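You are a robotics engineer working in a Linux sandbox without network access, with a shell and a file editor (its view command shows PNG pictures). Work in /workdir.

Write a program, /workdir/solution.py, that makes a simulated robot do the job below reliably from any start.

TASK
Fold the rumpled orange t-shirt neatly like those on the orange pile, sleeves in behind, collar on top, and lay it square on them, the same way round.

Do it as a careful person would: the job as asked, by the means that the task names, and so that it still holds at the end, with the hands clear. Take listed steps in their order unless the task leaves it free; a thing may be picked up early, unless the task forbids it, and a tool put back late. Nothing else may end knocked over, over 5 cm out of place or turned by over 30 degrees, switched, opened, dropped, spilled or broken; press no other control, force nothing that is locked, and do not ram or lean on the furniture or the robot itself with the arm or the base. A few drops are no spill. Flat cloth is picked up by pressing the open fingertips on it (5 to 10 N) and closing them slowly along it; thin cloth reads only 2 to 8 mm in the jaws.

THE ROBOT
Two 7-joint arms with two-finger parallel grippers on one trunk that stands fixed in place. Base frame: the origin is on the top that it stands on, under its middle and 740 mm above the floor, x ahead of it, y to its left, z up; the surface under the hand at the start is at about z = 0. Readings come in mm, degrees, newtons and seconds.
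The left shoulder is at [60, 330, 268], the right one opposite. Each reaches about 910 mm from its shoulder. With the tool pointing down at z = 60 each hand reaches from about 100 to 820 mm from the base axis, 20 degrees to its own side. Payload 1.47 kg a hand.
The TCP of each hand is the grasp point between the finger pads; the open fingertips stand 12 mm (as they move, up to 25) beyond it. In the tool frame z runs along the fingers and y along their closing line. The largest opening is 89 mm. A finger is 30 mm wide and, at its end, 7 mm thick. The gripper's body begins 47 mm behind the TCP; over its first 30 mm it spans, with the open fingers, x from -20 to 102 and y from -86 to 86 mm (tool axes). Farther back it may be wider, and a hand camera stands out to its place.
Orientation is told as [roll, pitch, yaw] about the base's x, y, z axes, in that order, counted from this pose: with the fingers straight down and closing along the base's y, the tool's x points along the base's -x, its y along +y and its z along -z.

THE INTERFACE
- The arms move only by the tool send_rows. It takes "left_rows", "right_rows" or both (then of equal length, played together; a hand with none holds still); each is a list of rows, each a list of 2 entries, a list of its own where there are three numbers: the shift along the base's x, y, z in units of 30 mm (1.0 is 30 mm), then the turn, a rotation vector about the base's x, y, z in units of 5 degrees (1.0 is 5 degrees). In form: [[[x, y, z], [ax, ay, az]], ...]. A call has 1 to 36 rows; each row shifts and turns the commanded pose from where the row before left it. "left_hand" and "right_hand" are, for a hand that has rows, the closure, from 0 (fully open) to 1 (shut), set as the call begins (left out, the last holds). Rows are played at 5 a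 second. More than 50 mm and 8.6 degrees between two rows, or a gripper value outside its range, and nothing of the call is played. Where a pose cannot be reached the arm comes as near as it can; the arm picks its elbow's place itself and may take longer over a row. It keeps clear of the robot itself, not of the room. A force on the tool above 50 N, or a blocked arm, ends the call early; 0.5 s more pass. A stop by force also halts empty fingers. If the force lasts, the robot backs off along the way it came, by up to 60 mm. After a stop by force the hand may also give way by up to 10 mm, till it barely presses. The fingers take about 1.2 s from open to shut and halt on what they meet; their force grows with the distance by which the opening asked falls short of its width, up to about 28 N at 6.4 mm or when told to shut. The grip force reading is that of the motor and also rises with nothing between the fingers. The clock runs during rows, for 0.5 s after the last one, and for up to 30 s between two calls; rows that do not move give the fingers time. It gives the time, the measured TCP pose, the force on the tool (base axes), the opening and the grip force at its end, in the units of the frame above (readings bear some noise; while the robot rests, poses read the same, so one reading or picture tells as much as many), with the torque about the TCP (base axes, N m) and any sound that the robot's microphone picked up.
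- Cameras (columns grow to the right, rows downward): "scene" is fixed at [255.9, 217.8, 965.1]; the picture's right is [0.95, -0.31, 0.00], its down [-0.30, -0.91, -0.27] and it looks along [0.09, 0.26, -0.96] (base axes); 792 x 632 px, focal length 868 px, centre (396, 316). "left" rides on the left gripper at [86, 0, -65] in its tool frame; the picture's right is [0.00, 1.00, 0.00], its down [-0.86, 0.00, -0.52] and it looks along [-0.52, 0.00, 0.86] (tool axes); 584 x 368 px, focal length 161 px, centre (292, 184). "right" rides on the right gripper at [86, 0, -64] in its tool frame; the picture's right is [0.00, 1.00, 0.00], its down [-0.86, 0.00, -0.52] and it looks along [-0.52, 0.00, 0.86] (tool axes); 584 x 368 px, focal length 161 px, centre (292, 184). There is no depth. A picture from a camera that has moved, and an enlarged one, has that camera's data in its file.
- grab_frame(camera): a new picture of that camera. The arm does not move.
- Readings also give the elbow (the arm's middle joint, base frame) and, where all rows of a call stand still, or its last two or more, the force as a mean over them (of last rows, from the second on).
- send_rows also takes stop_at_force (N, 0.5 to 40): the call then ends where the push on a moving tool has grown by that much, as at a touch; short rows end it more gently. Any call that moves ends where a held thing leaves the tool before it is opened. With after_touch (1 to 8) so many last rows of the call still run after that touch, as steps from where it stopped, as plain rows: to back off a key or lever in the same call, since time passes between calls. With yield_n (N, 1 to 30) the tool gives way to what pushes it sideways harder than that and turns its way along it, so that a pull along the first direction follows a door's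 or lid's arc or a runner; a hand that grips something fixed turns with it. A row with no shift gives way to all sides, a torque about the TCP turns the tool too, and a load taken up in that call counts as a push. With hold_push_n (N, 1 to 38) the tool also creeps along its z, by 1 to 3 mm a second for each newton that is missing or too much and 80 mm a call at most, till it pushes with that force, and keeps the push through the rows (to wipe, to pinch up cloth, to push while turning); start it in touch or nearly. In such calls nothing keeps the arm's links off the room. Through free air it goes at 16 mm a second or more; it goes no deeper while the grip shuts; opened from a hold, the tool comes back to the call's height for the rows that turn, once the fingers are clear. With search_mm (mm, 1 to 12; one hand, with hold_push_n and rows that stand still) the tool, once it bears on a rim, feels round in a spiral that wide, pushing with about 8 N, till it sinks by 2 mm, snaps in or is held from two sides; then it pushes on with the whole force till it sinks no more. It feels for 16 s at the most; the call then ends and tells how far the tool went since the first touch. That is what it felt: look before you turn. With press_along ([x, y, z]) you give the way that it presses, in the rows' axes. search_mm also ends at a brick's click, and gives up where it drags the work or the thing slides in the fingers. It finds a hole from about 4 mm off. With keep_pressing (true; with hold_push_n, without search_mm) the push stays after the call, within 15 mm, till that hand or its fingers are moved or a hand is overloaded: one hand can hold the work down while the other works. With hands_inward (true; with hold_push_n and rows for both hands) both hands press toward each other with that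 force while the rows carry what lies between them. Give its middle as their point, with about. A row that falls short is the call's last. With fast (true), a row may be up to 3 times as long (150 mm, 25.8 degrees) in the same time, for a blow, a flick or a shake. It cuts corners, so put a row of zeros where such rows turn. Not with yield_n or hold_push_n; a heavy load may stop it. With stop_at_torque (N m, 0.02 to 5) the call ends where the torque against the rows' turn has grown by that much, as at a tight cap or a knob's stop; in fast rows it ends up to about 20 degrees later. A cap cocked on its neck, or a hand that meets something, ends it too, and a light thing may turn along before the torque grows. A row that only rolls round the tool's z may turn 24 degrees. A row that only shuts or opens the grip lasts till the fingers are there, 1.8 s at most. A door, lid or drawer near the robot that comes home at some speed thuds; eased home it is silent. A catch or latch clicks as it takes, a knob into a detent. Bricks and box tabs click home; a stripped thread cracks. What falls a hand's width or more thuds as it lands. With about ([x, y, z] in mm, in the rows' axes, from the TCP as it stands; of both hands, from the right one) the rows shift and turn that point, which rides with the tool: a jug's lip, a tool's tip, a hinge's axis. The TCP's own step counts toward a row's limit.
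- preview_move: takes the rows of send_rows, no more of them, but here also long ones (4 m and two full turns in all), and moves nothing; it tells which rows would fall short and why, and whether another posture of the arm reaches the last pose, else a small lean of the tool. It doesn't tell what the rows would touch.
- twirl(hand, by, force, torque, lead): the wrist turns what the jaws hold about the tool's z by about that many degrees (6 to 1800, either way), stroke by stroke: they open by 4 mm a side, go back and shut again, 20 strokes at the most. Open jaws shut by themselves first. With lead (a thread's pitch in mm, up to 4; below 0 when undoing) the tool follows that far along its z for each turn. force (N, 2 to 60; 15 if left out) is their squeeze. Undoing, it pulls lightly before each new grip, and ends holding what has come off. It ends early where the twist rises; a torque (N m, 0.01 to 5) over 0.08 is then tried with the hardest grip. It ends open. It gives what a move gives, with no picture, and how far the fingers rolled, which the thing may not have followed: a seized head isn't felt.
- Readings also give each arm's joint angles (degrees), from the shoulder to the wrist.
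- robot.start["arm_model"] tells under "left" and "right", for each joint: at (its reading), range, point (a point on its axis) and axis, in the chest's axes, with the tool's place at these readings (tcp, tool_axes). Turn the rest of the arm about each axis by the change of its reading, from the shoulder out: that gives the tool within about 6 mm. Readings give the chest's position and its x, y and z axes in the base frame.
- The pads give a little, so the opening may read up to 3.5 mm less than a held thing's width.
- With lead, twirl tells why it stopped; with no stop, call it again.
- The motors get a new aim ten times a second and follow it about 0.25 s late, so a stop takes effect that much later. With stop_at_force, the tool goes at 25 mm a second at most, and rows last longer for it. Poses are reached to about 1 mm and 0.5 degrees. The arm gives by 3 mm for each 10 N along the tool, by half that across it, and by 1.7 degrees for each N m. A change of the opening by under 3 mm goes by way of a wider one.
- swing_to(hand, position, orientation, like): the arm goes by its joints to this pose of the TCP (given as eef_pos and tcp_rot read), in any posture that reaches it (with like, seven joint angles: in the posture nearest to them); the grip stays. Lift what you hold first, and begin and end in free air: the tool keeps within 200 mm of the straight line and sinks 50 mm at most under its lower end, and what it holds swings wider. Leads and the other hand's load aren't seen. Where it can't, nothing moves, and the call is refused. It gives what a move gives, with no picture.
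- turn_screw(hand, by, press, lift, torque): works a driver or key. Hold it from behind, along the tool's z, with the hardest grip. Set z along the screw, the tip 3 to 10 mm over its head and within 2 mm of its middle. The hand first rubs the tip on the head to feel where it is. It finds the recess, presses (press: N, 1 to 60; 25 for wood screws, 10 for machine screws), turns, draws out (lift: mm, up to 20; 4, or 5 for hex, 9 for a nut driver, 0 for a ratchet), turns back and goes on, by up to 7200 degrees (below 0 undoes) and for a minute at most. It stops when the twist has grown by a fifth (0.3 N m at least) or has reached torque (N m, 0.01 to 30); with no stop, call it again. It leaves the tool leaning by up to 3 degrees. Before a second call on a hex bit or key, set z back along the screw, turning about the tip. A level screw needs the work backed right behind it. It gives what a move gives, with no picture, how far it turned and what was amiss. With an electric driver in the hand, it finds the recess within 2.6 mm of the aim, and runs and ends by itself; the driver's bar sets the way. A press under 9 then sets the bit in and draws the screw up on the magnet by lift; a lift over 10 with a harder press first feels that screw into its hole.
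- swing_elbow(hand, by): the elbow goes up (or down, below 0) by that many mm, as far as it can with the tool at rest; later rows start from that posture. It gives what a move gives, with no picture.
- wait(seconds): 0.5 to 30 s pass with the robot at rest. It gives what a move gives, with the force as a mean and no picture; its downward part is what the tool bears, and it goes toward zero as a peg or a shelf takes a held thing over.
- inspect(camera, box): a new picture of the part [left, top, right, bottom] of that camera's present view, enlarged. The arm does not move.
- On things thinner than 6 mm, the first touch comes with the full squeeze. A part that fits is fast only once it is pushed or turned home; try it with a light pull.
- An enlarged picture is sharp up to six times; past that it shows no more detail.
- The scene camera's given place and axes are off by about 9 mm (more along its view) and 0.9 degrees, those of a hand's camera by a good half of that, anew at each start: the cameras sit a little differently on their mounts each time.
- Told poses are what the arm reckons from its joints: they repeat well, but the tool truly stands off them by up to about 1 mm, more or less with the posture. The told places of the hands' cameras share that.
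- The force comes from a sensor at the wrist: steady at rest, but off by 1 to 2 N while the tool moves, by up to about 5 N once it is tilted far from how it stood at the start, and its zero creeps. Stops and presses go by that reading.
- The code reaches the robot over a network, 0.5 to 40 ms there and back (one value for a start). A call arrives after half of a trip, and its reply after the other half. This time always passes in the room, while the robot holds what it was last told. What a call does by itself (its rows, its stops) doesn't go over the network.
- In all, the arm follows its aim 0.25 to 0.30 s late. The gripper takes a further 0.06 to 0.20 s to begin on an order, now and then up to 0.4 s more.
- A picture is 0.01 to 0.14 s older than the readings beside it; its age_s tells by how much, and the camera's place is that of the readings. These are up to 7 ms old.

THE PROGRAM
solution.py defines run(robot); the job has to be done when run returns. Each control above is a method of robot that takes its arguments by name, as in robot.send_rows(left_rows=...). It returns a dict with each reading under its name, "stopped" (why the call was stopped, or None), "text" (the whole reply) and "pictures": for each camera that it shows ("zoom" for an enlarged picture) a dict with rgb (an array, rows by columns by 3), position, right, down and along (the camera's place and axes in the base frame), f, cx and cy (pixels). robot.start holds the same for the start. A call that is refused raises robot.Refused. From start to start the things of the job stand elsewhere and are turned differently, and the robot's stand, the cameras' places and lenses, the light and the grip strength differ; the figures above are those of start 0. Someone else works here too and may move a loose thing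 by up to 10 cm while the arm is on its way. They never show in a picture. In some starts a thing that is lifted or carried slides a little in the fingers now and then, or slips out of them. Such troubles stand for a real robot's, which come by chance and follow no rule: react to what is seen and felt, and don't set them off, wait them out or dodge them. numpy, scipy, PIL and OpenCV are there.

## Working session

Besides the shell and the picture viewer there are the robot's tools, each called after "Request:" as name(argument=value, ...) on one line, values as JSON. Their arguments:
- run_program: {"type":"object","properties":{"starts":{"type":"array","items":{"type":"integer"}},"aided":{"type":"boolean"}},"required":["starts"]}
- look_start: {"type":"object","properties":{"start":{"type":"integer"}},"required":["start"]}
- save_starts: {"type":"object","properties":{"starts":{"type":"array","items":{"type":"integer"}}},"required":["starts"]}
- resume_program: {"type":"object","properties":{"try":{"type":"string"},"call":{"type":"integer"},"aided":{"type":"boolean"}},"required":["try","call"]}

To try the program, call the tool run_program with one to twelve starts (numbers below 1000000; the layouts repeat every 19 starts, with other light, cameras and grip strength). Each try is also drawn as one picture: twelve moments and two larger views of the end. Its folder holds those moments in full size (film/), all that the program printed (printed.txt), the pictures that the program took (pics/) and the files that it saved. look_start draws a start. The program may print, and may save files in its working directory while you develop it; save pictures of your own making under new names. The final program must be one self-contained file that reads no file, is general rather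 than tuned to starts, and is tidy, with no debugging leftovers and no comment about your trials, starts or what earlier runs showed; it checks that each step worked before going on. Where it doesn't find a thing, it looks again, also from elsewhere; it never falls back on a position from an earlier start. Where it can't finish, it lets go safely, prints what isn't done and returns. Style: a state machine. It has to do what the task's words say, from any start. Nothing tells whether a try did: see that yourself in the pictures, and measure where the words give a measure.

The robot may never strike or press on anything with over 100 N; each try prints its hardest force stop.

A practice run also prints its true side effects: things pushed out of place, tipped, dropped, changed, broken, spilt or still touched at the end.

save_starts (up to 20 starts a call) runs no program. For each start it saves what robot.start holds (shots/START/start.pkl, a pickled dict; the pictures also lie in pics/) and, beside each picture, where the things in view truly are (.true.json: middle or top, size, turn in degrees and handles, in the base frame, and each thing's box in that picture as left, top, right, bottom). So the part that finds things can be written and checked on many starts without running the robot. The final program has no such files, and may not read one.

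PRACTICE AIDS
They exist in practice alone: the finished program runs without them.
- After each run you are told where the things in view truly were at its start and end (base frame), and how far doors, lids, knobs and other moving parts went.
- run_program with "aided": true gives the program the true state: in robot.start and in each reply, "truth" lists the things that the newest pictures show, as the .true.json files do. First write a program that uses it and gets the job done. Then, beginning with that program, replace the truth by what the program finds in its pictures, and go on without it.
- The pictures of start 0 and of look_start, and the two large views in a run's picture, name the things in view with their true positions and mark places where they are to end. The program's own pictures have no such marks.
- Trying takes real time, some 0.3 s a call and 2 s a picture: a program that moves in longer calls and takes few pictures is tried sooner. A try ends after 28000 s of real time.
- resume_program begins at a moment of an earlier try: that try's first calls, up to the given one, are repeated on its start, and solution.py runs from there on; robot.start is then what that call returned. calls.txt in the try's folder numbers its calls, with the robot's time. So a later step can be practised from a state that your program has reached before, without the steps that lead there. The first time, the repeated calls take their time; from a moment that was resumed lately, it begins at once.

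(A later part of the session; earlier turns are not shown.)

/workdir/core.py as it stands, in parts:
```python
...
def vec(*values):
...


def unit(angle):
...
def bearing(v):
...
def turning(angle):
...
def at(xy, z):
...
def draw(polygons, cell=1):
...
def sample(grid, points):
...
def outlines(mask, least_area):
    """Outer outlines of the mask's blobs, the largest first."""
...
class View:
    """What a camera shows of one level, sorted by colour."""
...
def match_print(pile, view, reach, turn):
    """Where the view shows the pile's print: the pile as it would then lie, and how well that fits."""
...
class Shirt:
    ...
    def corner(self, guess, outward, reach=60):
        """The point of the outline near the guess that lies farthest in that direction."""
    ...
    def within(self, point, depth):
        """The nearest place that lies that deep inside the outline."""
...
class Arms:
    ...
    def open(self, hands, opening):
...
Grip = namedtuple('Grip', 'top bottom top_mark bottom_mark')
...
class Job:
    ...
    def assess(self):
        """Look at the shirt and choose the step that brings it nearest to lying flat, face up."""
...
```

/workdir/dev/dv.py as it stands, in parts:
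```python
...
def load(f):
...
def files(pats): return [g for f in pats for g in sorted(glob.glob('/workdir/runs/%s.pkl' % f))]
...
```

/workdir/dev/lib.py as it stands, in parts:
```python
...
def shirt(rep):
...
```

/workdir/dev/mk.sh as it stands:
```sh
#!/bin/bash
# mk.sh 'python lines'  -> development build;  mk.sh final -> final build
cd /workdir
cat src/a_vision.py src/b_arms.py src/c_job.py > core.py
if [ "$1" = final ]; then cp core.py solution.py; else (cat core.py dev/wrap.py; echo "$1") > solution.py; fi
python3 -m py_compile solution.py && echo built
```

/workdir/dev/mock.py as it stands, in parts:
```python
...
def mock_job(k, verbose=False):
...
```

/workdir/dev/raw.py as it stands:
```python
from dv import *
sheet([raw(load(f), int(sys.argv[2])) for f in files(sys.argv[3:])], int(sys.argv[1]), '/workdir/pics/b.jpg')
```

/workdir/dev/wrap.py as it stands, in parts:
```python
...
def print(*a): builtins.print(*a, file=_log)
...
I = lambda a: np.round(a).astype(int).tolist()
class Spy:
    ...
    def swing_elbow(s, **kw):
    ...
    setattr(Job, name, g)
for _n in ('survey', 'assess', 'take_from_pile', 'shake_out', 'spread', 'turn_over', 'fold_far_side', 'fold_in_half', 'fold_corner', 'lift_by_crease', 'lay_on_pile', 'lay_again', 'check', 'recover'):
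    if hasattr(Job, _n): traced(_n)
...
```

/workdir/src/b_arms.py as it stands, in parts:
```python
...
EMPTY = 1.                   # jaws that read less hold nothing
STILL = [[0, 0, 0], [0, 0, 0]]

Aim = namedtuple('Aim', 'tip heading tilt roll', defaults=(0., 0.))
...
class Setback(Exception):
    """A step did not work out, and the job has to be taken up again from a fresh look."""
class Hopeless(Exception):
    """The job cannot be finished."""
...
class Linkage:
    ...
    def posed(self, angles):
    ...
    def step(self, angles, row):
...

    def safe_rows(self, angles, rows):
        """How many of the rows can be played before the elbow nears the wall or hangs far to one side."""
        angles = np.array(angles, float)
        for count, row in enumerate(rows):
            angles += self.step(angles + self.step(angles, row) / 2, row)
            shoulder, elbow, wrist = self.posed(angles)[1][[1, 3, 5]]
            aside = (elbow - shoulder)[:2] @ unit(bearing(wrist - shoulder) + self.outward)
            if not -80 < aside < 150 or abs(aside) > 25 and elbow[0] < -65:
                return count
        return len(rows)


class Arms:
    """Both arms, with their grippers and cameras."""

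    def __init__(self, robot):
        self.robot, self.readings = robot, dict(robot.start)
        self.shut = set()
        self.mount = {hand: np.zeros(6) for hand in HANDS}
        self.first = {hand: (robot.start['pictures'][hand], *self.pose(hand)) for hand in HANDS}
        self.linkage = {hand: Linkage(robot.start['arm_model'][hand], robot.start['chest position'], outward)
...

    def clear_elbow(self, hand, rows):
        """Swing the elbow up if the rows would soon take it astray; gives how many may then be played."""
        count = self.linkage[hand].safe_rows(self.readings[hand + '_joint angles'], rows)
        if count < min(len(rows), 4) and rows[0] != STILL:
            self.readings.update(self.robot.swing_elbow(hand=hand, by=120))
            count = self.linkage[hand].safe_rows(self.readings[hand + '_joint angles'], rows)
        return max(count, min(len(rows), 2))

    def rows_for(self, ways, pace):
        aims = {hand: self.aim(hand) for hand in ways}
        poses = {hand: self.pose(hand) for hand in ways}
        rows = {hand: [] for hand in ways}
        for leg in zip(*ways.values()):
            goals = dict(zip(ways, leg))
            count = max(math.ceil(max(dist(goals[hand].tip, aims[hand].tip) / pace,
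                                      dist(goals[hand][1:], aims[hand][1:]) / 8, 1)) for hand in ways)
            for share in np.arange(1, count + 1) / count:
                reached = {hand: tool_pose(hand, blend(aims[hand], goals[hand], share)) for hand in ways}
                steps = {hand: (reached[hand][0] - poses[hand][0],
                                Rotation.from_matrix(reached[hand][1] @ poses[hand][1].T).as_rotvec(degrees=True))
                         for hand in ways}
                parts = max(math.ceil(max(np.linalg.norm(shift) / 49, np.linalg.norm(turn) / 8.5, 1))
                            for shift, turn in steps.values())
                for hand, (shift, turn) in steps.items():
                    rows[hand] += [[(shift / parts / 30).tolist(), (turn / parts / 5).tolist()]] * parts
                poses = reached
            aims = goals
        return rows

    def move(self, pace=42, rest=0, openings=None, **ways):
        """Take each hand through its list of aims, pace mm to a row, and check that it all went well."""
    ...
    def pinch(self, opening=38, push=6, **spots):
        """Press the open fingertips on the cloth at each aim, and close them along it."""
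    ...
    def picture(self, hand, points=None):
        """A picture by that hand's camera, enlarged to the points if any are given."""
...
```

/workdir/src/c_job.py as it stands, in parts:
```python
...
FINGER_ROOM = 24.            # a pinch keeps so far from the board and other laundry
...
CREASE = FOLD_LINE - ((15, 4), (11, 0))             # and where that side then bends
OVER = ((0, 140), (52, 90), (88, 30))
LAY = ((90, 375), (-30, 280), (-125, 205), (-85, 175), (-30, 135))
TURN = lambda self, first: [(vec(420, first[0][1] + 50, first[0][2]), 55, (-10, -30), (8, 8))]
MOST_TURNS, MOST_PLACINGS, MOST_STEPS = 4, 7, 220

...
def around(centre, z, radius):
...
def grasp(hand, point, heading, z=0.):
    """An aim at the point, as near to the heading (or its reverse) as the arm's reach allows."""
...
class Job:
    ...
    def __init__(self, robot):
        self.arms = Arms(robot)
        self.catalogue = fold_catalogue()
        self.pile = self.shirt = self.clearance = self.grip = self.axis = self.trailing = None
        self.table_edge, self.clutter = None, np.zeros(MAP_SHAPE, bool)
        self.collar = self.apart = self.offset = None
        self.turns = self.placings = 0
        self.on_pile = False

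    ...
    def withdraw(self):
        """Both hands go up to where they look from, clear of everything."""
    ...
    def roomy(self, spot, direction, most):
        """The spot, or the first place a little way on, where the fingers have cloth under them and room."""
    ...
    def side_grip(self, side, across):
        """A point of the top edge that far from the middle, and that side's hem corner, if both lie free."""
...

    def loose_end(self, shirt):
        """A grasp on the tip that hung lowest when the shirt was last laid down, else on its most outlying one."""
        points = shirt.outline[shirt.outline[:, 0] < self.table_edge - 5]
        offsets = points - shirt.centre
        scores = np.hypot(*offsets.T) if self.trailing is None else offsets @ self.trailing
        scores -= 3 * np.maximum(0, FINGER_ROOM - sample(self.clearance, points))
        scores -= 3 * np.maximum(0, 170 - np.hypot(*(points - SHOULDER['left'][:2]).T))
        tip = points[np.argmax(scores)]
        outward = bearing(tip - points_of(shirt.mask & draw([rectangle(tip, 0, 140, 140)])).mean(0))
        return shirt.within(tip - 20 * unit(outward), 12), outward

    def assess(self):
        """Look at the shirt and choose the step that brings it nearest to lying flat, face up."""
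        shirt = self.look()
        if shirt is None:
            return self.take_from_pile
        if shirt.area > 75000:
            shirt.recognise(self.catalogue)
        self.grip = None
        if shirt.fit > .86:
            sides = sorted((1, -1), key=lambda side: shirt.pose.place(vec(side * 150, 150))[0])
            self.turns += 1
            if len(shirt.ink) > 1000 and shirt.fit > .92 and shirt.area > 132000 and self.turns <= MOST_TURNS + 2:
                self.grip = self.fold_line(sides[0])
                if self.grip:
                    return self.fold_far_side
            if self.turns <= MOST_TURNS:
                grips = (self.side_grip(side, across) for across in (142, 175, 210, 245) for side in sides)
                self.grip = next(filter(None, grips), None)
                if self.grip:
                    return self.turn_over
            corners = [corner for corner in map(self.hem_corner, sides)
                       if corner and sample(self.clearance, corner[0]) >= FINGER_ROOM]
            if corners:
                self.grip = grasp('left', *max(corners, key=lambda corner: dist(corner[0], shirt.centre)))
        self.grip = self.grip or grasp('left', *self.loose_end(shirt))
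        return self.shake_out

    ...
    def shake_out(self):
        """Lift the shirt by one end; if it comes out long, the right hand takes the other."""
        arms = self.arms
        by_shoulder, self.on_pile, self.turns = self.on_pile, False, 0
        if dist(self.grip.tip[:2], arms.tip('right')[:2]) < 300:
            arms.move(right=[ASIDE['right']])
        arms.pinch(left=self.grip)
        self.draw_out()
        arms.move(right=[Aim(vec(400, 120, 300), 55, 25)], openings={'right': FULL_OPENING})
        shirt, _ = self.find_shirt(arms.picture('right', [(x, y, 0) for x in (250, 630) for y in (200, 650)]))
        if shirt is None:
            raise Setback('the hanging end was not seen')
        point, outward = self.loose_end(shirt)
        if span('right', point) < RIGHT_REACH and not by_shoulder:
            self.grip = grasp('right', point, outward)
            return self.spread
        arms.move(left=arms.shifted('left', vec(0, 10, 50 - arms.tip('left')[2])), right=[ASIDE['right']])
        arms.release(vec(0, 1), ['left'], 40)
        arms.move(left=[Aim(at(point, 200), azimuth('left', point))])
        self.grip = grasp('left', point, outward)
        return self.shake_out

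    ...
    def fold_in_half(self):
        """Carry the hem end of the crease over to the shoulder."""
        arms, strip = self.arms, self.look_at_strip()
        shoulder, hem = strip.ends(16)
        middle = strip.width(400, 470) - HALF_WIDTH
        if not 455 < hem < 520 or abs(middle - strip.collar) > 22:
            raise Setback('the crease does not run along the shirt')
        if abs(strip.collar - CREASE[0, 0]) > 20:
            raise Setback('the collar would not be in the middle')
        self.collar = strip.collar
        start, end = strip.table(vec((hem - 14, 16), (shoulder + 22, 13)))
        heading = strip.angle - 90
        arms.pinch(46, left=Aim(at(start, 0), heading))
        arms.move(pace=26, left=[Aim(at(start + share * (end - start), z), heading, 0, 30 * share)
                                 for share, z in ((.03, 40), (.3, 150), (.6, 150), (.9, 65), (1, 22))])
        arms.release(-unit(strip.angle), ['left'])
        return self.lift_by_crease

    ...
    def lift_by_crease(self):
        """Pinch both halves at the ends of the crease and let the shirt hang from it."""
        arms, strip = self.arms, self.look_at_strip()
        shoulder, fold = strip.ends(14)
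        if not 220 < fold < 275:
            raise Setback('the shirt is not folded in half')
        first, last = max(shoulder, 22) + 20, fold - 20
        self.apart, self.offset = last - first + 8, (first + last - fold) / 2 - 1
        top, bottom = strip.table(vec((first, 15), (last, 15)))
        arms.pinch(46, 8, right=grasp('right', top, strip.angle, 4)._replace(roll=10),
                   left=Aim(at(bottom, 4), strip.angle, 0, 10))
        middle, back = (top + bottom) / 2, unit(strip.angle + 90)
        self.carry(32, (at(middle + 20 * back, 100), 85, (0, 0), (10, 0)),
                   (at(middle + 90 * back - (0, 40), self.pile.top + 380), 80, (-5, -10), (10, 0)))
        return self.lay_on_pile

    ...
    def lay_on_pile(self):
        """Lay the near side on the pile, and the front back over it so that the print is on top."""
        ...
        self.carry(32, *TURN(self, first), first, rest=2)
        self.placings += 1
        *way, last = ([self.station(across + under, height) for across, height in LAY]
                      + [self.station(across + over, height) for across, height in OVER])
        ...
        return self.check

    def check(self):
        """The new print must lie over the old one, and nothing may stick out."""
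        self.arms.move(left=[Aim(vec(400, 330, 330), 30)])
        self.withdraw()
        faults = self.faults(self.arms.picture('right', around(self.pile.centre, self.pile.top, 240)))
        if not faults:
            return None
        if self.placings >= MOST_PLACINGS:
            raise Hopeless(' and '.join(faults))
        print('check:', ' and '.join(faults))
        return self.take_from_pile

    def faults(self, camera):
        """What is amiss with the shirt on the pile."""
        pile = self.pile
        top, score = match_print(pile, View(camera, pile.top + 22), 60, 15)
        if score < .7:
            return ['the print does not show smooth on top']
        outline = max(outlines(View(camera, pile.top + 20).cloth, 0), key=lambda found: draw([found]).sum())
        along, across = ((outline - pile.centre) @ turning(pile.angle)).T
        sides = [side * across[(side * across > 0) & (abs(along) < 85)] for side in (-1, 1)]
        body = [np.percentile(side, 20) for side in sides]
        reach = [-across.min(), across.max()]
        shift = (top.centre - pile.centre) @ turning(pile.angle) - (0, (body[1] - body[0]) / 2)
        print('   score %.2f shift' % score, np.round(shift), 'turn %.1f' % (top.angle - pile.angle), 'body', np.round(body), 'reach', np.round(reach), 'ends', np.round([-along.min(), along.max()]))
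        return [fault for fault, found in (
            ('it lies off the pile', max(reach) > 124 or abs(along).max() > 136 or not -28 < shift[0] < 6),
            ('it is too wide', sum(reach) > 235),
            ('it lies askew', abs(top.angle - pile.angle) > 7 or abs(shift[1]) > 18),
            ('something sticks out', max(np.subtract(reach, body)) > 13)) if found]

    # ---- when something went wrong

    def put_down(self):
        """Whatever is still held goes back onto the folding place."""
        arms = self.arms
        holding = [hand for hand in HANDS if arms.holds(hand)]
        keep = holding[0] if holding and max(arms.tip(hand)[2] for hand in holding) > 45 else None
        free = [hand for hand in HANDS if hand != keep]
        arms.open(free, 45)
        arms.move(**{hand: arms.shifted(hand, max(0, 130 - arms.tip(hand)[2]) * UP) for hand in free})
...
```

```bash
cd /workdir; python3 - <<'E'
import glob,re
for run in ('028','031','04'):
  for d in sorted(glob.glob('runs/%s*_start*'%run)):
    try: t=open(d+'/log.txt').read()
    except: continue
    L=[int(x) for x in re.findall(r'\| L [^|\n]*ex(-?\d+)',t)]; R=[int(x) for x in re.findall(r'\| R [^|\n]*ex(-?\d+)',t)]
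    print(d, min(L), min(R), t.count('swing left'), t.count('swing right'))
E
grep -n -B12 -A6 "up to 64" runs/031_start34/log.txt | cut -c1-170
```

```text
runs/028_start0 -67 -64 3 3
runs/028_start1 -69 -46 8 5
runs/028_start12 -67 -43 2 2
runs/028_start13 -69 -46 5 0
runs/028_start16 -53 -39 1 0
runs/028_start17 -65 -45 2 2
runs/028_start18 -36 -47 0 1
runs/028_start2 -63 -64 2 1
runs/028_start4 -71 -44 18 1
runs/028_start5 -69 -47 9 1
runs/028_start6 -38 -60 2 8
runs/028_start9 -62 -47 3 2
runs/031_start19 -57 -38 5 6
runs/031_start22 -97 -43 7 7
runs/031_start23 -63 -56 3 7
runs/031_start24 -69 -39 3 5
runs/031_start25 -53 -48 4 7
runs/031_start26 -42 -43 3 12
runs/031_start28 -49 -39 1 2
runs/031_start30 -41 -42 1 2
runs/031_start31 -47 -45 2 3
runs/031_start34 -113 -52 52 2
runs/031_start36 -66 -45 5 0
runs/040_start24 -76 82 2 0
runs/041_start24 -65 84 1 0
runs/042_start28 -70 64 2 0
runs/043_start28 -25 69 0 0
93-#75 1076r 167.3s swing left [-75, 446, 507] [-63, 375, 535] 
94-#76 1077r 169.1s | L [337, 559, 280] F[-0.1, 0.1, -0.3] w37.7 ex-85 | R [350, 121, 199] F[0.6, -0.2, 0.4] w37.7 ex162 
95-#77 1078r 170.1s swing left [-86, 416, 513] [-75, 383, 528] 
96-#78 1078r 171.0s | L [310, 569, 202] F[0.0, 0.4, -0.3] w37.7 ex-93 | R [345, 156, 161] F[0.7, -0.3, 0.8] w37.7 ex194 
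97-#79 1079r 172.1s swing left [-93, 423, 506] [-69, 377, 532] 
98-#80 1088r 174.5s | L [283, 580, 33] F[-0.1, 0.0, -0.7] w37.7 ex-2 | R [339, 197, 33] F[0.3, -0.7, 0.4] w37.7 ex237 
99-#81 1097r 176.1s | L [285, 581, 26] F[0.7, -1.5, 5.9] w38.0 ex5 | R [340, 197, 27] F[0.8, -1.9, 6.1] w38.0 ex237 hold_push_n
100-#82 1114r 178.4s | L [284, 581, 27] F[0.3, 0.2, 4.7] w3.1 ex5 | R [340, 198, 28] F[1.2, -0.4, 5.3] w3.6 ex237 hold_push_n
101-#83 1122r 179.5s swing left [5, 448, 536] [48, 415, 553] 
102-#84 1130r 180.6s | L [269, 586, 93] F[0.3, -0.3, -0.5] w3.1 ex-50 | R [320, 203, 92] F[0.7, -0.2, 0.0] w3.6 ex215 
103-#85 1136r 181.4s swing left [-50, 405, 534] [-41, 398, 540] 
104-#86 1152r 183.7s | L [257, 593, 152] F[-0.2, -0.1, -0.4] w3.1 ex-95 | R [304, 208, 152] F[0.7, -0.3, -0.1] w3.6 ex197 
105:     ! the left forearm leant on something, up to 64 N
106-     ! stopped in row 2 (left hand): the arm was blocked; the commanded pose is now the measured one
107-turn_over: the left hand fell short: stopped in row 2 (left hand): the arm was blocked; the commanded pose is now the measured one
108-== recover (after call 86)
109-#87 1161r 185.1s | R [304, 208, 152] F[0.6, -0.3, 0.1] w44.7 ex197 
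110-#88 1165r 185.8s | R [304, 208, 153] F[0.7, -0.4, 0.4] w44.7 ex197 
111-#89 1187r 189.4s | R [380, -330, 322] F[0.8, -0.3, 0.3] w44.7 ex-47 
```

```bash
cd /workdir/dev; python3 - <<'E'
from dv import *
for f in files(['04[12]*/*check_right']):
    d=load(f); print(d['name'], d['pile'][:5])
    for t in d['truth']:
        if 'orange' in t['name'] : print('   ',t)
E
cat fin.py; cat res.py; ls ../runs/042_start28 | head -30
```

```text
041_start24/102_check_right (array([359.86705917,  79.79764496]), 9.462322208025626, np.float64(224.91180603690373), np.float64(200.07706540141356), 47.84861690590095)
    {'name': 'orange t-shirt', 'centre': [362.0, 85.0, 62.0], 'corners': [[495.0, 15.0, 67.0], [444.0, 208.0, 79.0], [234.0, 184.0, 46.0], [265.0, -33.0, 60.0]], 'top_z': 87.0, 'own_corners': [[262.0, 32.0, 52.0], [235.0, 110.0, 52.0], [335.0, 35.0, 65.0], [351.0, 116.0, 51.0]], 'lies_open': 0.29, 'neck': [245.0, 56.0, 54.0]}
    {'name': 'folded orange t-shirt', 'centre': [358.0, 83.0, 40.0], 'size': [215.0, 244.0, 21.0], 'yaw': 101.0, 'tilt': 0, 'foot_top_z': [30.0, 50.0]}
    {'name': 'folded orange t-shirt', 'centre': [347.0, 71.0, 19.0], 'size': [215.0, 244.0, 21.0], 'yaw': 98.0, 'tilt': 0, 'foot_top_z': [7.0, 31.0]}
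042_start28/113_check_right (array([356.55037734,  42.12147036]), -25.796026494499984, np.float64(221.61865983329622), np.float64(197.4541879025178), 50.546821285483574)
    {'name': 'orange t-shirt', 'centre': [364.0, 40.0, 63.0], 'corners': [[495.0, 91.0, 76.0], [314.0, 194.0, 58.0], [219.0, -5.0, 56.0], [428.0, -94.0, 67.0]], 'top_z': 88.0, 'own_corners': [[231.0, 39.0, 55.0], [275.0, 148.0, 50.0], [306.0, -2.0, 66.0], [366.0, 73.0, 51.0]], 'lies_open': 0.29, 'neck': [255.0, 95.0, 54.0]}
    {'name': 'folded orange t-shirt', 'centre': [360.0, 47.0, 40.0], 'size': [215.0, 244.0, 21.0], 'yaw': 65.0, 'tilt': 0, 'foot_top_z': [30.0, 50.0]}
    {'name': 'folded orange t-shirt', 'centre': [350.0, 42.0, 19.0], 'size': [215.0, 244.0, 21.0], 'yaw': 62.0, 'tilt': 0, 'foot_top_z': [7.0, 31.0]}
from dv import *
def pile_ortho(d, T, z, half=200, res=.6):
    ang = T['yaw'] - 90; c = vec(*T['centre'][:2])
    g = np.arange(-half, half, res); S, U = np.meshgrid(g, g, indexing='ij')
    P = c + S[..., None] * unit(ang) + U[..., None] * unit(ang + 90)
    uv = d['cam'].project(np.dstack([P, np.full(S.shape, z)])).astype('f4')
    im = cv2.remap(d['pic']['rgb'], uv[..., 0], uv[..., 1], cv2.INTER_CUBIC)[..., ::-1].copy()
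    Q = lambda s, u: (int((u + half) / res), int((s + half) / res))
    cv2.rectangle(im, Q(-122, -107.5), Q(122, 107.5), (255, 255, 0), 1)
    loc = lambda p: ((vec(*p[:2]) - c) @ turning(ang))
    out = ''
    for t in d['truth'] or []:
        if t['name'] == 'orange t-shirt':
            for n, p in zip(('H', 'H', 'S', 'S', 'N'), t['own_corners'] + [t['neck']]):
                cv2.circle(im, Q(*loc(p)), 3, (255, 255, 255), -1); cv2.putText(im, n, Q(*loc(p)), 0, .6, (255, 255, 255), 2); out += ' %s%s' % (n, I([*loc(p), p[2]]))
            out += ' box ' + str(I([loc(p) for p in t['corners']])) + ' top %d' % t['top_z']
    cv2.putText(im, d['name'], (5, 15), 0, .5, (255, 255, 255), 1)
    return im, out
def top_truth(f):
    for g in sorted(glob.glob(f.rsplit('/', 1)[0] + '/*.pkl'))[::-1] + sorted(glob.glob('/workdir/runs/02[56]_start%d/*survey_right.pkl' % (int(f.split('_start')[1].split('/')[0]) % 19))):
        tr = [t for t in pickle.load(open(g, 'rb'))['truth'] or [] if t['name'].startswith('folded') and t['centre'][2] > 30]
        if tr: return tr[0]
if __name__ == '__main__':
    ims = []
    for f in files(sys.argv[3:]):
        d = load(f); T = top_truth(f); p = d['pile']
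        if T is None: T = {'yaw': p.angle + 91.3, 'centre': p.centre + (0, 4.5)}
        im, out = pile_ortho(d, T, 62, 185, float(sys.argv[2])); ims.append(im)
        print(d['name'], 'pile est', I((p.centre - T['centre'][:2]) @ turning(T['yaw'] - 90)), round(p.angle - T['yaw'] + 90, 1), round(p.top), out)
    sheet(ims, int(sys.argv[1]), '/workdir/pics/b.jpg')
import sys, subprocess, cv2, numpy as np, glob
runs = sys.argv[1:]
rows = []
for r in runs:
    ims = []
    for cmd in (['tip.py', '4', '-30,330,-30,380,.8', r + '*/*lift_by_crease_left'], ['fin.py', '3', '.72', r + '*/*check_right'], ['raw.py', '3', '640', r + '*/*side*']):
        o = subprocess.run(['python3'] + cmd, capture_output=True, text=True)
        if o.returncode: continue
        print(o.stdout, end='')
        im = cv2.imread('/workdir/pics/b.jpg'); keep = im.max((0, 2)) > 20; im = im[:, :np.flatnonzero(keep).max() + 1]
        ims.append(cv2.copyMakeBorder(im[:514], 0, 514 - min(514, im.shape[0]), 0, 0, cv2.BORDER_CONSTANT))
    rows.append(np.hstack(ims) if ims else np.zeros((50, 50, 3), 'u1'))
    for d in glob.glob('/workdir/runs/%s*/log.txt' % r):
        L = open(d).read().split('\n')
        for i, l in enumerate(L):
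            if ('hold_push' in l and ' R ' in l) or (l and not l.startswith(('#', '     truth', '=='))): print(l[:170])
W = max(r.shape[1] for r in rows)
cv2.imwrite('/workdir/pics/b.jpg', np.vstack([cv2.copyMakeBorder(r, 0, 0, 0, W - r.shape[1], cv2.BORDER_CONSTANT) for r in rows]))
092_fold_in_half_right.pkl
093_fold_in_half_left.pkl
101_lift_by_crease_right.pkl
102_lift_by_crease_left.pkl
113_check_right.pkl
118_side_left.pkl
123_take_from_pile_right.pkl
124_take_from_pile_left.pkl
125_take_from_pile_left.pkl
calls.txt
film
film.png
job.pk
log.txt
pics
printed.txt
solution.py
```

```bash
cd /workdir; python3 - <<'E'
p='src/b_arms.py'; s=open(p).read()
old=s[s.index("    def safe_rows("):s.index("class Arms:")]
new='''    def follow(self, angles, rows):
        """After each row: the elbow's x, and how far it hangs outward of the line from shoulder to wrist."""
        angles = np.array(angles, float)
        for row in rows:
            angles += self.step(angles + self.step(angles, row) / 2, row)
            shoulder, elbow, wrist = self.posed(angles)[1][[1, 3, 5]]
            yield elbow[0], (elbow - shoulder)[:2] @ unit(bearing(wrist - shoulder) + self.outward)

    def safe_rows(self, angles, rows):
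        """How many of the rows can be played before the elbow nears the wall or hangs far to one side."""
        for count, (x, aside) in enumerate(self.follow(angles, rows)):
            if not -80 < aside < 150 or x < (-65 if abs(aside) > 25 else ELBOW_LIMIT):
                return count
        return len(rows)


'''
s=s.replace(old,new)
old=s[s.index("    def clear_elbow("):s.index("    def rows_for(")]
new='''    def clear_elbow(self, hand, rows):
        """Swing the elbow up if the rows would soon take it astray; gives how many may then be played."""
        linkage, joints = self.linkage[hand], hand + '_joint angles'
        count = linkage.safe_rows(self.readings[joints], rows)
        if count < min(len(rows), 4) and rows[0] != STILL:
            self.readings.update(self.robot.swing_elbow(hand=hand, by=120))
            count = linkage.safe_rows(self.readings[joints], rows)
            backmost = min(x for x, _ in linkage.follow(self.readings[joints], rows[:2]))
            if backmost < min(ELBOW_LIMIT, self.readings[hand + '_elbow'][0] - 6):
                raise Setback(f'the {hand} elbow would come too near the wall')
        return max(count, min(len(rows), 2))

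'''
s=s.replace(old,new)
s=s.replace("STILL = [[0, 0, 0], [0, 0, 0]]","ELBOW_LIMIT = -88.           # the wall stands not far behind this x\nSTILL = [[0, 0, 0], [0, 0, 0]]")
open(p,'w').write(s)

p='src/c_job.py'; s=open(p).read()
# far side only with a better mark than the one it was laid down by
s=s.replace("""                grips = (self.side_grip(side, across) for across in (142, 175, 210, 245) for side in sides)
""","""                grips = (self.side_grip(side, across) for across in (142, 175, 210, 245) for side in sides
                         if side == sides[0] or across < last_held)
""")
s=s.replace("""        self.grip = None
        if shirt.fit > .86:""","""        last_held = self.grip.top_mark[0] - 10 if isinstance(self.grip, Grip) else math.inf
        self.grip = None
        if shirt.fit > .86:""")
s=s.replace("""            corners = [corner for corner in map(self.hem_corner, sides)
                       if corner and sample(self.clearance, corner[0]) >= FINGER_ROOM]
""","""            corners = [(self.roomy(point, outward + 180, 48), outward)
                       for point, outward in filter(None, map(self.hem_corner, sides))]
            corners = [corner for corner in corners if corner[0] is not None]
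""")
s=s.replace("def loose_end(self, shirt):","def loose_end(self, shirt, inset):")
s=s.replace("return shirt.within(tip - 20 * unit(outward), 12), outward","return shirt.within(tip - inset * unit(outward), .6 * inset), outward")
s=s.replace("grasp('left', *self.loose_end(shirt))","grasp('left', *self.loose_end(shirt, 14))")
s=s.replace("point, outward = self.loose_end(shirt)","point, outward = self.loose_end(shirt, 20)")
s=s.replace("        self.grip = grasp('left', point, outward)\n        return self.shake_out","        self.grip = grasp('left', *self.loose_end(shirt, 14))\n        return self.shake_out")
s=s.replace("        arms.pinch(left=self.grip)\n","        arms.pinch(38 if by_shoulder else 30, left=self.grip)\n")
s=s.replace("(shoulder + 22, 13)))","(shoulder + 22, HEM_SHORT)))").replace("vec((first, 15), (last, 15))","vec((first, PINCH_INSET), (last, PINCH_INSET))")
s=s.replace("OVER = (","HEM_SHORT, PINCH_INSET = 13., 15.\nOVER = (",1)
old=s[s.index("    def check(self):"):s.index("    # ---- when something went wrong")]
new='''    def check(self):
        """The new print must lie over the old one, and nothing may stick out."""
        self.arms.move(left=[Aim(vec(400, 330, 330), 30)])
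        self.withdraw()
        faults = self.faults(self.arms.picture('right', around(self.pile.centre, self.pile.top, 240)))
        if not faults:
            return None
        print('check:', ' and '.join(faults))
        if faults == [STICKS_OUT] and self.tucks < MOST_TUCKS:
            return self.tuck_in
        if self.placings >= MOST_PLACINGS:
            raise Hopeless(' and '.join(faults))
        return self.take_from_pile

    def faults(self, camera):
        """What is amiss with the shirt on the pile."""
        pile = self.pile
        top, score = match_print(pile, View(camera, pile.top + 22), 60, 15)
        if score < .7:
            return ['the print does not show smooth on top']
        outline = max(outlines(View(camera, pile.top + 20).cloth, 0), key=lambda found: draw([found]).sum())
        along, across = ((outline - pile.centre) @ turning(pile.angle)).T
        sides = [side * across[(side * across > 0) & (abs(along) < 85)] for side in (-1, 1)]
        body = [np.percentile(side, 20) for side in sides]
        beyond = abs(across) - np.where(across < 0, *body)
        worst = np.argmax(beyond)
        self.tuft = vec(along[worst], across[worst]), beyond[worst]
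        shift = (top.centre - pile.centre) @ turning(pile.angle) - (0, (body[1] - body[0]) / 2)
        print('   score %.2f shift' % score, np.round(shift), 'turn %.1f' % (top.angle - pile.angle), 'body', np.round(body), 'reach', np.round([-across.min(), across.max()]), 'ends', np.round([-along.min(), along.max()]), 'tuft', np.round(self.tuft[0]))
        return [fault for fault, found in (
            ('it lies off the pile', max(body) > 122 or abs(along).max() > 138 or not -28 < shift[0] < 6),
            ('it is too wide', sum(body) > 226 or beyond[worst] > 36),
            ('it lies askew', abs(top.angle - pile.angle) > 7 or abs(shift[1]) > 18),
            (STICKS_OUT, beyond[worst] > 12)) if found]

    def tuck_in(self):
        """Push what sticks out back in with the side of the fingers, just above the old pile."""
        pile, ((along, across), beyond) = self.pile, self.tuft
        self.tucks += 1

        def aim(outward, height):
            place = pile.centre + turning(pile.angle) @ vec(along, across + np.sign(across) * outward)
            return Aim(at(place, pile.top + height), pile.angle)
        self.arms.move(right=[aim(30, 90), aim(30, 3)], openings={'right': 8})
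        self.arms.move(pace=10, right=[aim(12 - beyond, 4), aim(25, 6), aim(25, 80)])
        return self.check

'''
s=s.replace(old,new)
s=s.replace("MOST_TURNS, MOST_PLACINGS, MOST_STEPS = 4, 7, 220","MOST_TURNS, MOST_TUCKS, MOST_PLACINGS, MOST_STEPS = 4, 2, 7, 220\nSTICKS_OUT = 'something sticks out'")
s=s.replace("self.turns = self.placings = 0\n        self.on_pile","self.turns = self.tucks = self.placings = 0\n        self.on_pile")
s=s.replace("self.collar = self.apart = self.offset = None","self.collar = self.apart = self.offset = self.tuft = None")
s=s.replace("        self.placings += 1\n","        self.placings, self.tucks = self.placings + 1, 0\n")
open(p,'w').write(s)
E
sed -i "s/'lay_again', 'check'/'tuck_in', 'check'/" dev/wrap.py; dev/mk.sh ""; cat dev/mock.py
```

```text
built
from dv import *
import json
class Mock:
    class Refused(Exception): pass
    def __init__(s, k):
        s.start = pickle.load(open('/workdir/shots/%d/start.pkl' % k, 'rb'))
        s.L = {h: Linkage(s.start['arm_model'][h], s.start['chest position'], 90) for h in HANDS}
        s.q = {h: np.array(s.start[h + '_joint angles']) for h in HANDS}
        s.p = {h: vec(*s.start[h + '_eef_pos']) for h in HANDS}
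        s.R = {h: Rotation.from_euler('xyz', s.start[h + '_tcp_rot'], degrees=True) for h in HANDS}
        s.w = dict.fromkeys(HANDS, 89.); s.t = 0; s.verbose = True; s.worst = {}
    def note(s, k, v): s.worst[k] = min(s.worst.get(k, 1e9), round(float(v)))
    def reply(s, stop=None):
        r = {'stopped': stop, 'clock': s.t}
        for h in HANDS:
            r.update({h + '_eef_pos': s.p[h].tolist(), h + '_tcp_rot': s.R[h].as_euler('xyz', degrees=True).tolist(), h + '_gripper_width': s.w[h], h + '_joint angles': s.q[h].tolist()})
        return r
    def links(s, h):
        P = s.L[h].posed(s.q[h])[1]; R = s.R[h].as_matrix() * (-1, 1, -1); p = s.p[h]
        seg = [(SHOULDER[h] - (0, 0, 268), P[1], 50), (P[1], P[3], 50), (P[3], P[5], 42), (P[5], p - 247 * R[:, 2], 42), (p - 247 * R[:, 2], p - 90 * R[:, 2], 45), (p + R @ vec(86, 0, -65), p + R @ vec(70, 0, -90), 22), (p, p - 60 * R[:, 2], 22)]
        return np.vstack([np.c_[np.linspace(a, b, 12), [r] * 12] for a, b, r in seg])
    def send_rows(s, **kw):
        hs = [h for h in HANDS if h + '_rows' in kw]; n = len(kw[hs[0] + '_rows']); assert 1 <= n <= 36
        if 'stop_at_force' in kw: n = min(n, 4)
        for i in range(n):
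            for h in hs:
                row = kw[h + '_rows'][i]; assert np.linalg.norm(row[0]) * 30 <= 50 and np.linalg.norm(row[1]) * 5 <= 8.6
                for _ in range(2):
                    half = np.array(row) / 2; s.q[h] = s.q[h] + s.L[h].step(s.q[h] + s.L[h].step(s.q[h], half) / 2, half)
                s.p[h] = s.p[h] + np.array(row[0]) * 30; s.R[h] = Rotation.from_rotvec(np.array(row[1]) * 5, degrees=True) * s.R[h]
                P = s.L[h].posed(s.q[h])[1]
                s.note(h[0] + 'ex', P[3][0]); s.note(h[0] + 'reach', 648 - dist(P[1], P[5])); s.note(h[0] + 'j7', 175 - abs(s.q[h][6])); s.note(h[0] + 'j6', 178 - s.q[h][5])
            a, b = s.links('left'), s.links('right')
            s.note('gap', (np.linalg.norm(a[:, None, :3] - b[None, :, :3], axis=2) - a[:, None, 3] - b[None, :, 3]).min())
            s.note('post', min((np.hypot(*c[12:, :2].T) - c[12:, 3] - 45).min() for c in (a, b)))
        for h in hs:
            if h + '_hand' in kw: s.w[h] = max(6, 89 * (1 - kw[h + '_hand']))
        s.t += n / 5 + .5
        if s.verbose: print('   %5.1f' % s.t, n, *['%s %s e%s w%s' % (h[0], I(s.p[h]), I(s.L[h].posed(s.q[h])[1][3]), I(s.L[h].posed(s.q[h])[1][5])) for h in hs])
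        return s.reply()
    def swing_elbow(s, hand, by):
        L = s.L[hand]; s.note('swings', s.worst.get('swings', 0) - 1)
        for _ in range(60):
            axes, P = L.posed(s.q[hand]); J = np.vstack([np.cross(axes, P[7] - P[:7]).T / 1000, axes.T]); nul = np.linalg.svd(J)[2][-1]
            z = [L.posed(s.q[hand] + d * nul)[1][3][2] for d in (-1.5, 0, 1.5)]
            if np.argmax(z) == 1: break
            s.q[hand] = s.q[hand] + 1.5 * (np.argmax(z) - 1) * nul
        s.t += 1.2
        return s.reply()
def true_pile(k):
    tr = json.load(open(glob.glob('/workdir/shots/%d/pics/*right.true.json' % k)[0]))['things']
    T = max((t for t in tr if t['name'].startswith('folded')), key=lambda t: t['centre'][2])
    return Pile(vec(*T['centre'][:2]) - (0, 4), T['yaw'] - 91, 221, 196, 50, np.zeros((1, 2)))
def mock_job(k, verbose=False):
    m = Mock(k); m.verbose = verbose; job = Job(m); job.table_edge = 600; job.pile = true_pile(k); job.follow_pile = lambda hand: True
    job.arms.picture = lambda hand, points=None: job.cam
    return m, job
def old(f): return Camera(pickle.load(open(glob.glob('/workdir/runs/%s.pkl' % f)[0], 'rb'))['pic'])
if __name__ == '__main__':
    for k in map(int, sys.argv[1:]):
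        m, job = mock_job(k, len(sys.argv) == 2); print('layout', k, I(job.pile.centre), job.pile.angle)
        for pic, state in (('009_start2/005_diag', 'assess'), ('007_start1/008_laid2', None), ('017_start2/017_flat', None if 0 else 'assess'), ('017_start2/017_flat', None), ('018_start2/012_flat', 'fold_near_side'), ('020_start2/012_flapB', 'lay_on_pile')):
            job.cam = old(pic); st = getattr(job, state) if state else nxt
            if state in ('fold_near_side', 'lay_on_pile'):
                job.look_at_strip = lambda: (lambda sh: (sh, Strip(sh, 97)))(job.look())
            m.worst = {}
            try:
                nxt = st()
                if nxt.__name__ == 'spread': print('  ', st.__name__, m.worst); m.worst = {}; st = nxt; nxt = st()
            except Setback as e: print('   SETBACK', e); job.put_down()
            print('  ', st.__name__, '->', nxt.__name__, m.worst, '%.0fs' % m.t, job.axis)
```

```bash
cd /workdir/dev; timeout 280 python3 mj2.py 2>&1 | cut -c1-220 | tail -24; cat > t4.py <<'E'
from mock import *
for k in (0,5,9,12,16):
    m, job = mock_job(k); job.withdraw()
    for tuft in ((vec(-95,118),18),(vec(100,-120),15),(vec(100,120),15)):
        job.tuft=tuft; m.worst={}; job.tuck_in(); job.withdraw(); print(k, m.worst)
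E
python3 t4.py
```

```text
93.4219048489768 1.6635291647772243 110.21735700952902 2.2712972164154053 (27.324262720008484, 500.0346133729069) 286.4055803320945
93.33580417216268 1.4931650496384732 114.20564191891157 2.330756664276123 (22.46467408693897, 248.0726392749685) 0.0
0 [322, 51] -14.0 {'lex': -19, 'lreach': 73, 'lj7': 105, 'lj6': 71, 'rex': 15, 'rreach': 46, 'rj7': 89, 'rj6': 82, 'gap': 42, 'post': 93} check {'gap': 65, 'post': 98, 'swings': None}
1 [346, -30] 23.0 {'lex': 0, 'lreach': 128, 'lj7': 101, 'lj6': 92, 'rex': -33, 'rreach': 49, 'rj7': 143, 'rj6': 82, 'gap': 60, 'post': 116} check {'gap': 92, 'post': 118, 'swings': None}
2 [315, 46] 22.0 {'lex': -39, 'lreach': 131, 'lj7': 105, 'lj6': 92, 'rex': 0, 'rreach': 46, 'rj7': 133, 'rj6': 82, 'gap': 61, 'post': 76} check {'gap': 88, 'post': 77, 'swings': None}
3 [358, -52] -12.0 {'lex': -11, 'lreach': 42, 'lj7': 107, 'lj6': 80, 'rex': -40, 'rreach': 51, 'rj7': 109, 'rj6': 82, 'gap': 44, 'post': 133} check {'gap': 72, 'post': 133, 'swings': None}
4 [317, 57] 24.0 {'lex': -51, 'lreach': 133, 'lj7': 107, 'lj6': 91, 'rex': 11, 'rreach': 45, 'rj7': 134, 'rj6': 82, 'gap': 61, 'post': 75} check {'gap': 88, 'post': 76, 'swings': None}
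5 [358, 79] 10.0 {'lex': -18, 'lreach': 114, 'lj7': 112, 'lj6': 80, 'rex': 39, 'rreach': 42, 'rj7': 122, 'rj6': 82, 'gap': 58, 'post': 97} check {'gap': 73, 'post': 97, 'swings': None}
6 [310, -71] -28.0 {'lex': 7, 'lreach': 39, 'lj7': 100, 'lj6': 76, 'rex': -58, 'rreach': 51, 'rj7': 83, 'rj6': 79, 'gap': 31, 'post': 109, 'swings': -1} check {'gap': 66, 'post': 127, 'swings': None}
7 [316, -56] 22.0 {'lex': -9, 'lreach': 127, 'lj7': 104, 'lj6': 91, 'rex': -65, 'rreach': 51, 'rj7': 142, 'rj6': 80, 'gap': 59, 'post': 107, 'swings': -1} check {'gap': 97, 'post': 110, 'swings': None}
8 [343, 21] -12.0 {'lex': -15, 'lreach': 57, 'lj7': 104, 'lj6': 72, 'rex': 12, 'rreach': 47, 'rj7': 99, 'rj6': 83, 'gap': 44, 'post': 109} check {'gap': 67, 'post': 109, 'swings': None}
9 [360, 43] -26.0 {'lex': -20, 'lreach': 39, 'lj7': 107, 'lj6': 68, 'rex': 47, 'rreach': 47, 'rj7': 84, 'rj6': 82, 'gap': 32, 'post': 117} check {'gap': 46, 'post': 118, 'swings': None}
10 [313, 26] 19.0 {'lex': -18, 'lreach': 131, 'lj7': 104, 'lj6': 92, 'rex': -34, 'rreach': 48, 'rj7': 133, 'rj6': 82, 'gap': 61, 'post': 79} check {'gap': 89, 'post': 79, 'swings': None}
11 [356, 24] -17.0 {'lex': -16, 'lreach': 40, 'lj7': 105, 'lj6': 69, 'rex': 24, 'rreach': 47, 'rj7': 95, 'rj6': 83, 'gap': 40, 'post': 118} check {'gap': 59, 'post': 118, 'swings': None}
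12 [341, 105] -9.0 {'lex': -18, 'lreach': 78, 'lj7': 110, 'lj6': 69, 'rex': 64, 'rreach': 42, 'rj7': 97, 'rj6': 83, 'gap': 46, 'post': 81} check {'gap': 56, 'post': 82, 'swings': None}
13 [333, 44] 12.0 {'lex': -10, 'lreach': 131, 'lj7': 101, 'lj6': 90, 'rex': 10, 'rreach': 46, 'rj7': 124, 'rj6': 82, 'gap': 59, 'post': 89} check {'gap': 81, 'post': 90, 'swings': None}
14 [354, 44] 16.0 {'lex': -16, 'lreach': 131, 'lj7': 103, 'lj6': 90, 'rex': 10, 'rreach': 46, 'rj7': 131, 'rj6': 82, 'gap': 61, 'post': 102} check {'gap': 81, 'post': 102, 'swings': None}
15 [349, 18] -22.0 {'lex': -16, 'lreach': 42, 'lj7': 105, 'lj6': 70, 'rex': 18, 'rreach': 48, 'rj7': 88, 'rj6': 83, 'gap': 36, 'post': 117} check {'gap': 56, 'post': 120, 'swings': None}
16 [314, 68] 24.0 {'lex': -54, 'lreach': 132, 'lj7': 104, 'lj6': 92, 'rex': 23, 'rreach': 44, 'rj7': 133, 'rj6': 81, 'gap': 61, 'post': 71} check {'gap': 86, 'post': 73, 'swings': None}
17 [356, 89] 2.0 {'lex': -18, 'lreach': 95, 'lj7': 111, 'lj6': 76, 'rex': 55, 'rreach': 40, 'rj7': 112, 'rj6': 81, 'gap': 53, 'post': 90} check {'gap': 66, 'post': 91, 'swings': None}
18 [342, -29] 12.0 {'lex': -14, 'lreach': 117, 'lj7': 107, 'lj6': 90, 'rex': -35, 'rreach': 50, 'rj7': 132, 'rj6': 83, 'gap': 59, 'post': 111} check {'gap': 87, 'post': 112, 'swings': None}
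[{'lex': 42, 'lreach': 67, 'lj7': 40, 'lj6': 82, 'rex': 31, 'rreach': 114, 'rj7': 47, 'rj6': 93, 'gap': 149, 'post': 164}, {'lex': 17, 'lreach': 67, 'lj7': 91, 'lj6': 83, 'rex': 31, 'rreach': 39, 'rj7': 89, 'rj6': 99, 'g
0 {'rex': 58, 'rreach': 118, 'rj7': 83, 'rj6': 99, 'gap': 140, 'post': 110, 'lex': 43, 'lreach': 67, 'lj7': 166, 'lj6': 83}
0 {'rex': 19, 'rreach': 168, 'rj7': 88, 'rj6': 99, 'gap': 297, 'post': 184, 'lex': 43, 'lreach': 67, 'lj7': 166, 'lj6': 83}
0 {'rex': 62, 'rreach': 66, 'rj7': 88, 'rj6': 99, 'gap': 295, 'post': 168, 'lex': 43, 'lreach': 67, 'lj7': 166, 'lj6': 83}
5 {'rex': 89, 'rreach': 135, 'rj7': 91, 'rj6': 99, 'gap': 117, 'post': 88, 'lex': 56, 'lreach': 67, 'lj7': 161, 'lj6': 82}
5 {'rex': 92, 'rreach': 135, 'rj7': 91, 'rj6': 99, 'gap': 292, 'post': 198, 'lex': 56, 'lreach': 67, 'lj7': 161, 'lj6': 82}
5 {'rex': 100, 'rreach': 42, 'rj7': 91, 'rj6': 99, 'gap': 245, 'post': 121, 'lex': 56, 'lreach': 67, 'lj7': 161, 'lj6': 82}
9 {'rex': 79, 'rreach': 91, 'rj7': 85, 'rj6': 99, 'gap': 206, 'post': 118, 'lex': 47, 'lreach': 67, 'lj7': 164, 'lj6': 82}
9 {'rex': 33, 'rreach': 156, 'rj7': 90, 'rj6': 99, 'gap': 326, 'post': 204, 'lex': 47, 'lreach': 67, 'lj7': 164, 'lj6': 82}
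9 {'rex': 81, 'rreach': 56, 'rj7': 90, 'rj6': 99, 'gap': 326, 'post': 166, 'lex': 47, 'lreach': 67, 'lj7': 164, 'lj6': 82}
12 {'rex': 101, 'rreach': 74, 'rj7': 91, 'rj6': 98, 'gap': 125, 'post': 77, 'lex': 50, 'lreach': 67, 'lj7': 163, 'lj6': 82}
12 {'rex': 80, 'rreach': 126, 'rj7': 91, 'rj6': 99, 'gap': 268, 'post': 186, 'lex': 50, 'lreach': 67, 'lj7': 163, 'lj6': 82}
12 {'rex': 106, 'rreach': 41, 'rj7': 91, 'rj6': 98, 'gap': 234, 'post': 95, 'lex': 50, 'lreach': 67, 'lj7': 163, 'lj6': 82}
16 {'rex': 59, 'rreach': 161, 'rj7': 90, 'rj6': 99, 'gap': 102, 'post': 51, 'lex': 41, 'lreach': 66, 'lj7': 167, 'lj6': 82}
16 {'rex': 72, 'rreach': 161, 'rj7': 90, 'rj6': 99, 'gap': 283, 'post': 189, 'lex': 41, 'lreach': 66, 'lj7': 167, 'lj6': 82}
16 {'rex': 74, 'rreach': 65, 'rj7': 90, 'rj6': 99, 'gap': 202, 'post': 108, 'lex': 41, 'lreach': 66, 'lj7': 167, 'lj6': 82}
```

```bash
cd /workdir/dev; cat > t5.py <<'E'
from mock import *
for f in files(sys.argv[1:]):
    d = load(f); m, job = mock_job(int(d['name'].split('start')[1].split('/')[0]) % 19); job.pile = d['pile']; job.table_edge = d['edge']; job.cam = d['cam']; job.trailing = vec(-1, 0)
    job.grip = Grip(0, 0, vec(142, 53), 0)
    n = job.assess(); print(d['name'], n.__name__, I(np.array(job.grip)) if isinstance(job.grip, Grip) else I(job.grip.tip))
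E
timeout 400 python3 t5.py 031_start23/096_assess_left 031_start36/071_assess_left 031_start24/168_assess_left 031_start22/060_assess_left 031_start30/071_assess_left 031_start31/031_assess_left 031_start22/105_assess_left
```

```text
031_start23/096_assess_left turn_over [[213, 357], [298, 671], [245, 116], [164, 448]]
031_start36/071_assess_left shake_out [220, 402, 0]
031_start24/168_assess_left shake_out [237, 371, 0]
031_start22/060_assess_left shake_out [272, 267, 0]
031_start30/071_assess_left turn_over [[247, 228], [276, 583], [210, 94], [164, 468]]
031_start31/031_assess_left shake_out [294, 465, 0]
031_start22/105_assess_left turn_over [[342, 218], [281, 630], [142, 53], [164, 468]]
```

```bash
cd /workdir; dev/mk.sh "AGAIN = 330; SIDE_VIEW = 1
STOP_AT = lambda name, job: job.arms.readings['clock'] > 500 and name not in ('fold_far_side','fold_in_half','lift_by_crease','lay_on_pile','check','assess','tuck_in')
if START in (39, 41, 46, 48, 51, 54): HEM_SHORT, PINCH_INSET = 20., 18."
```

```text
built
```

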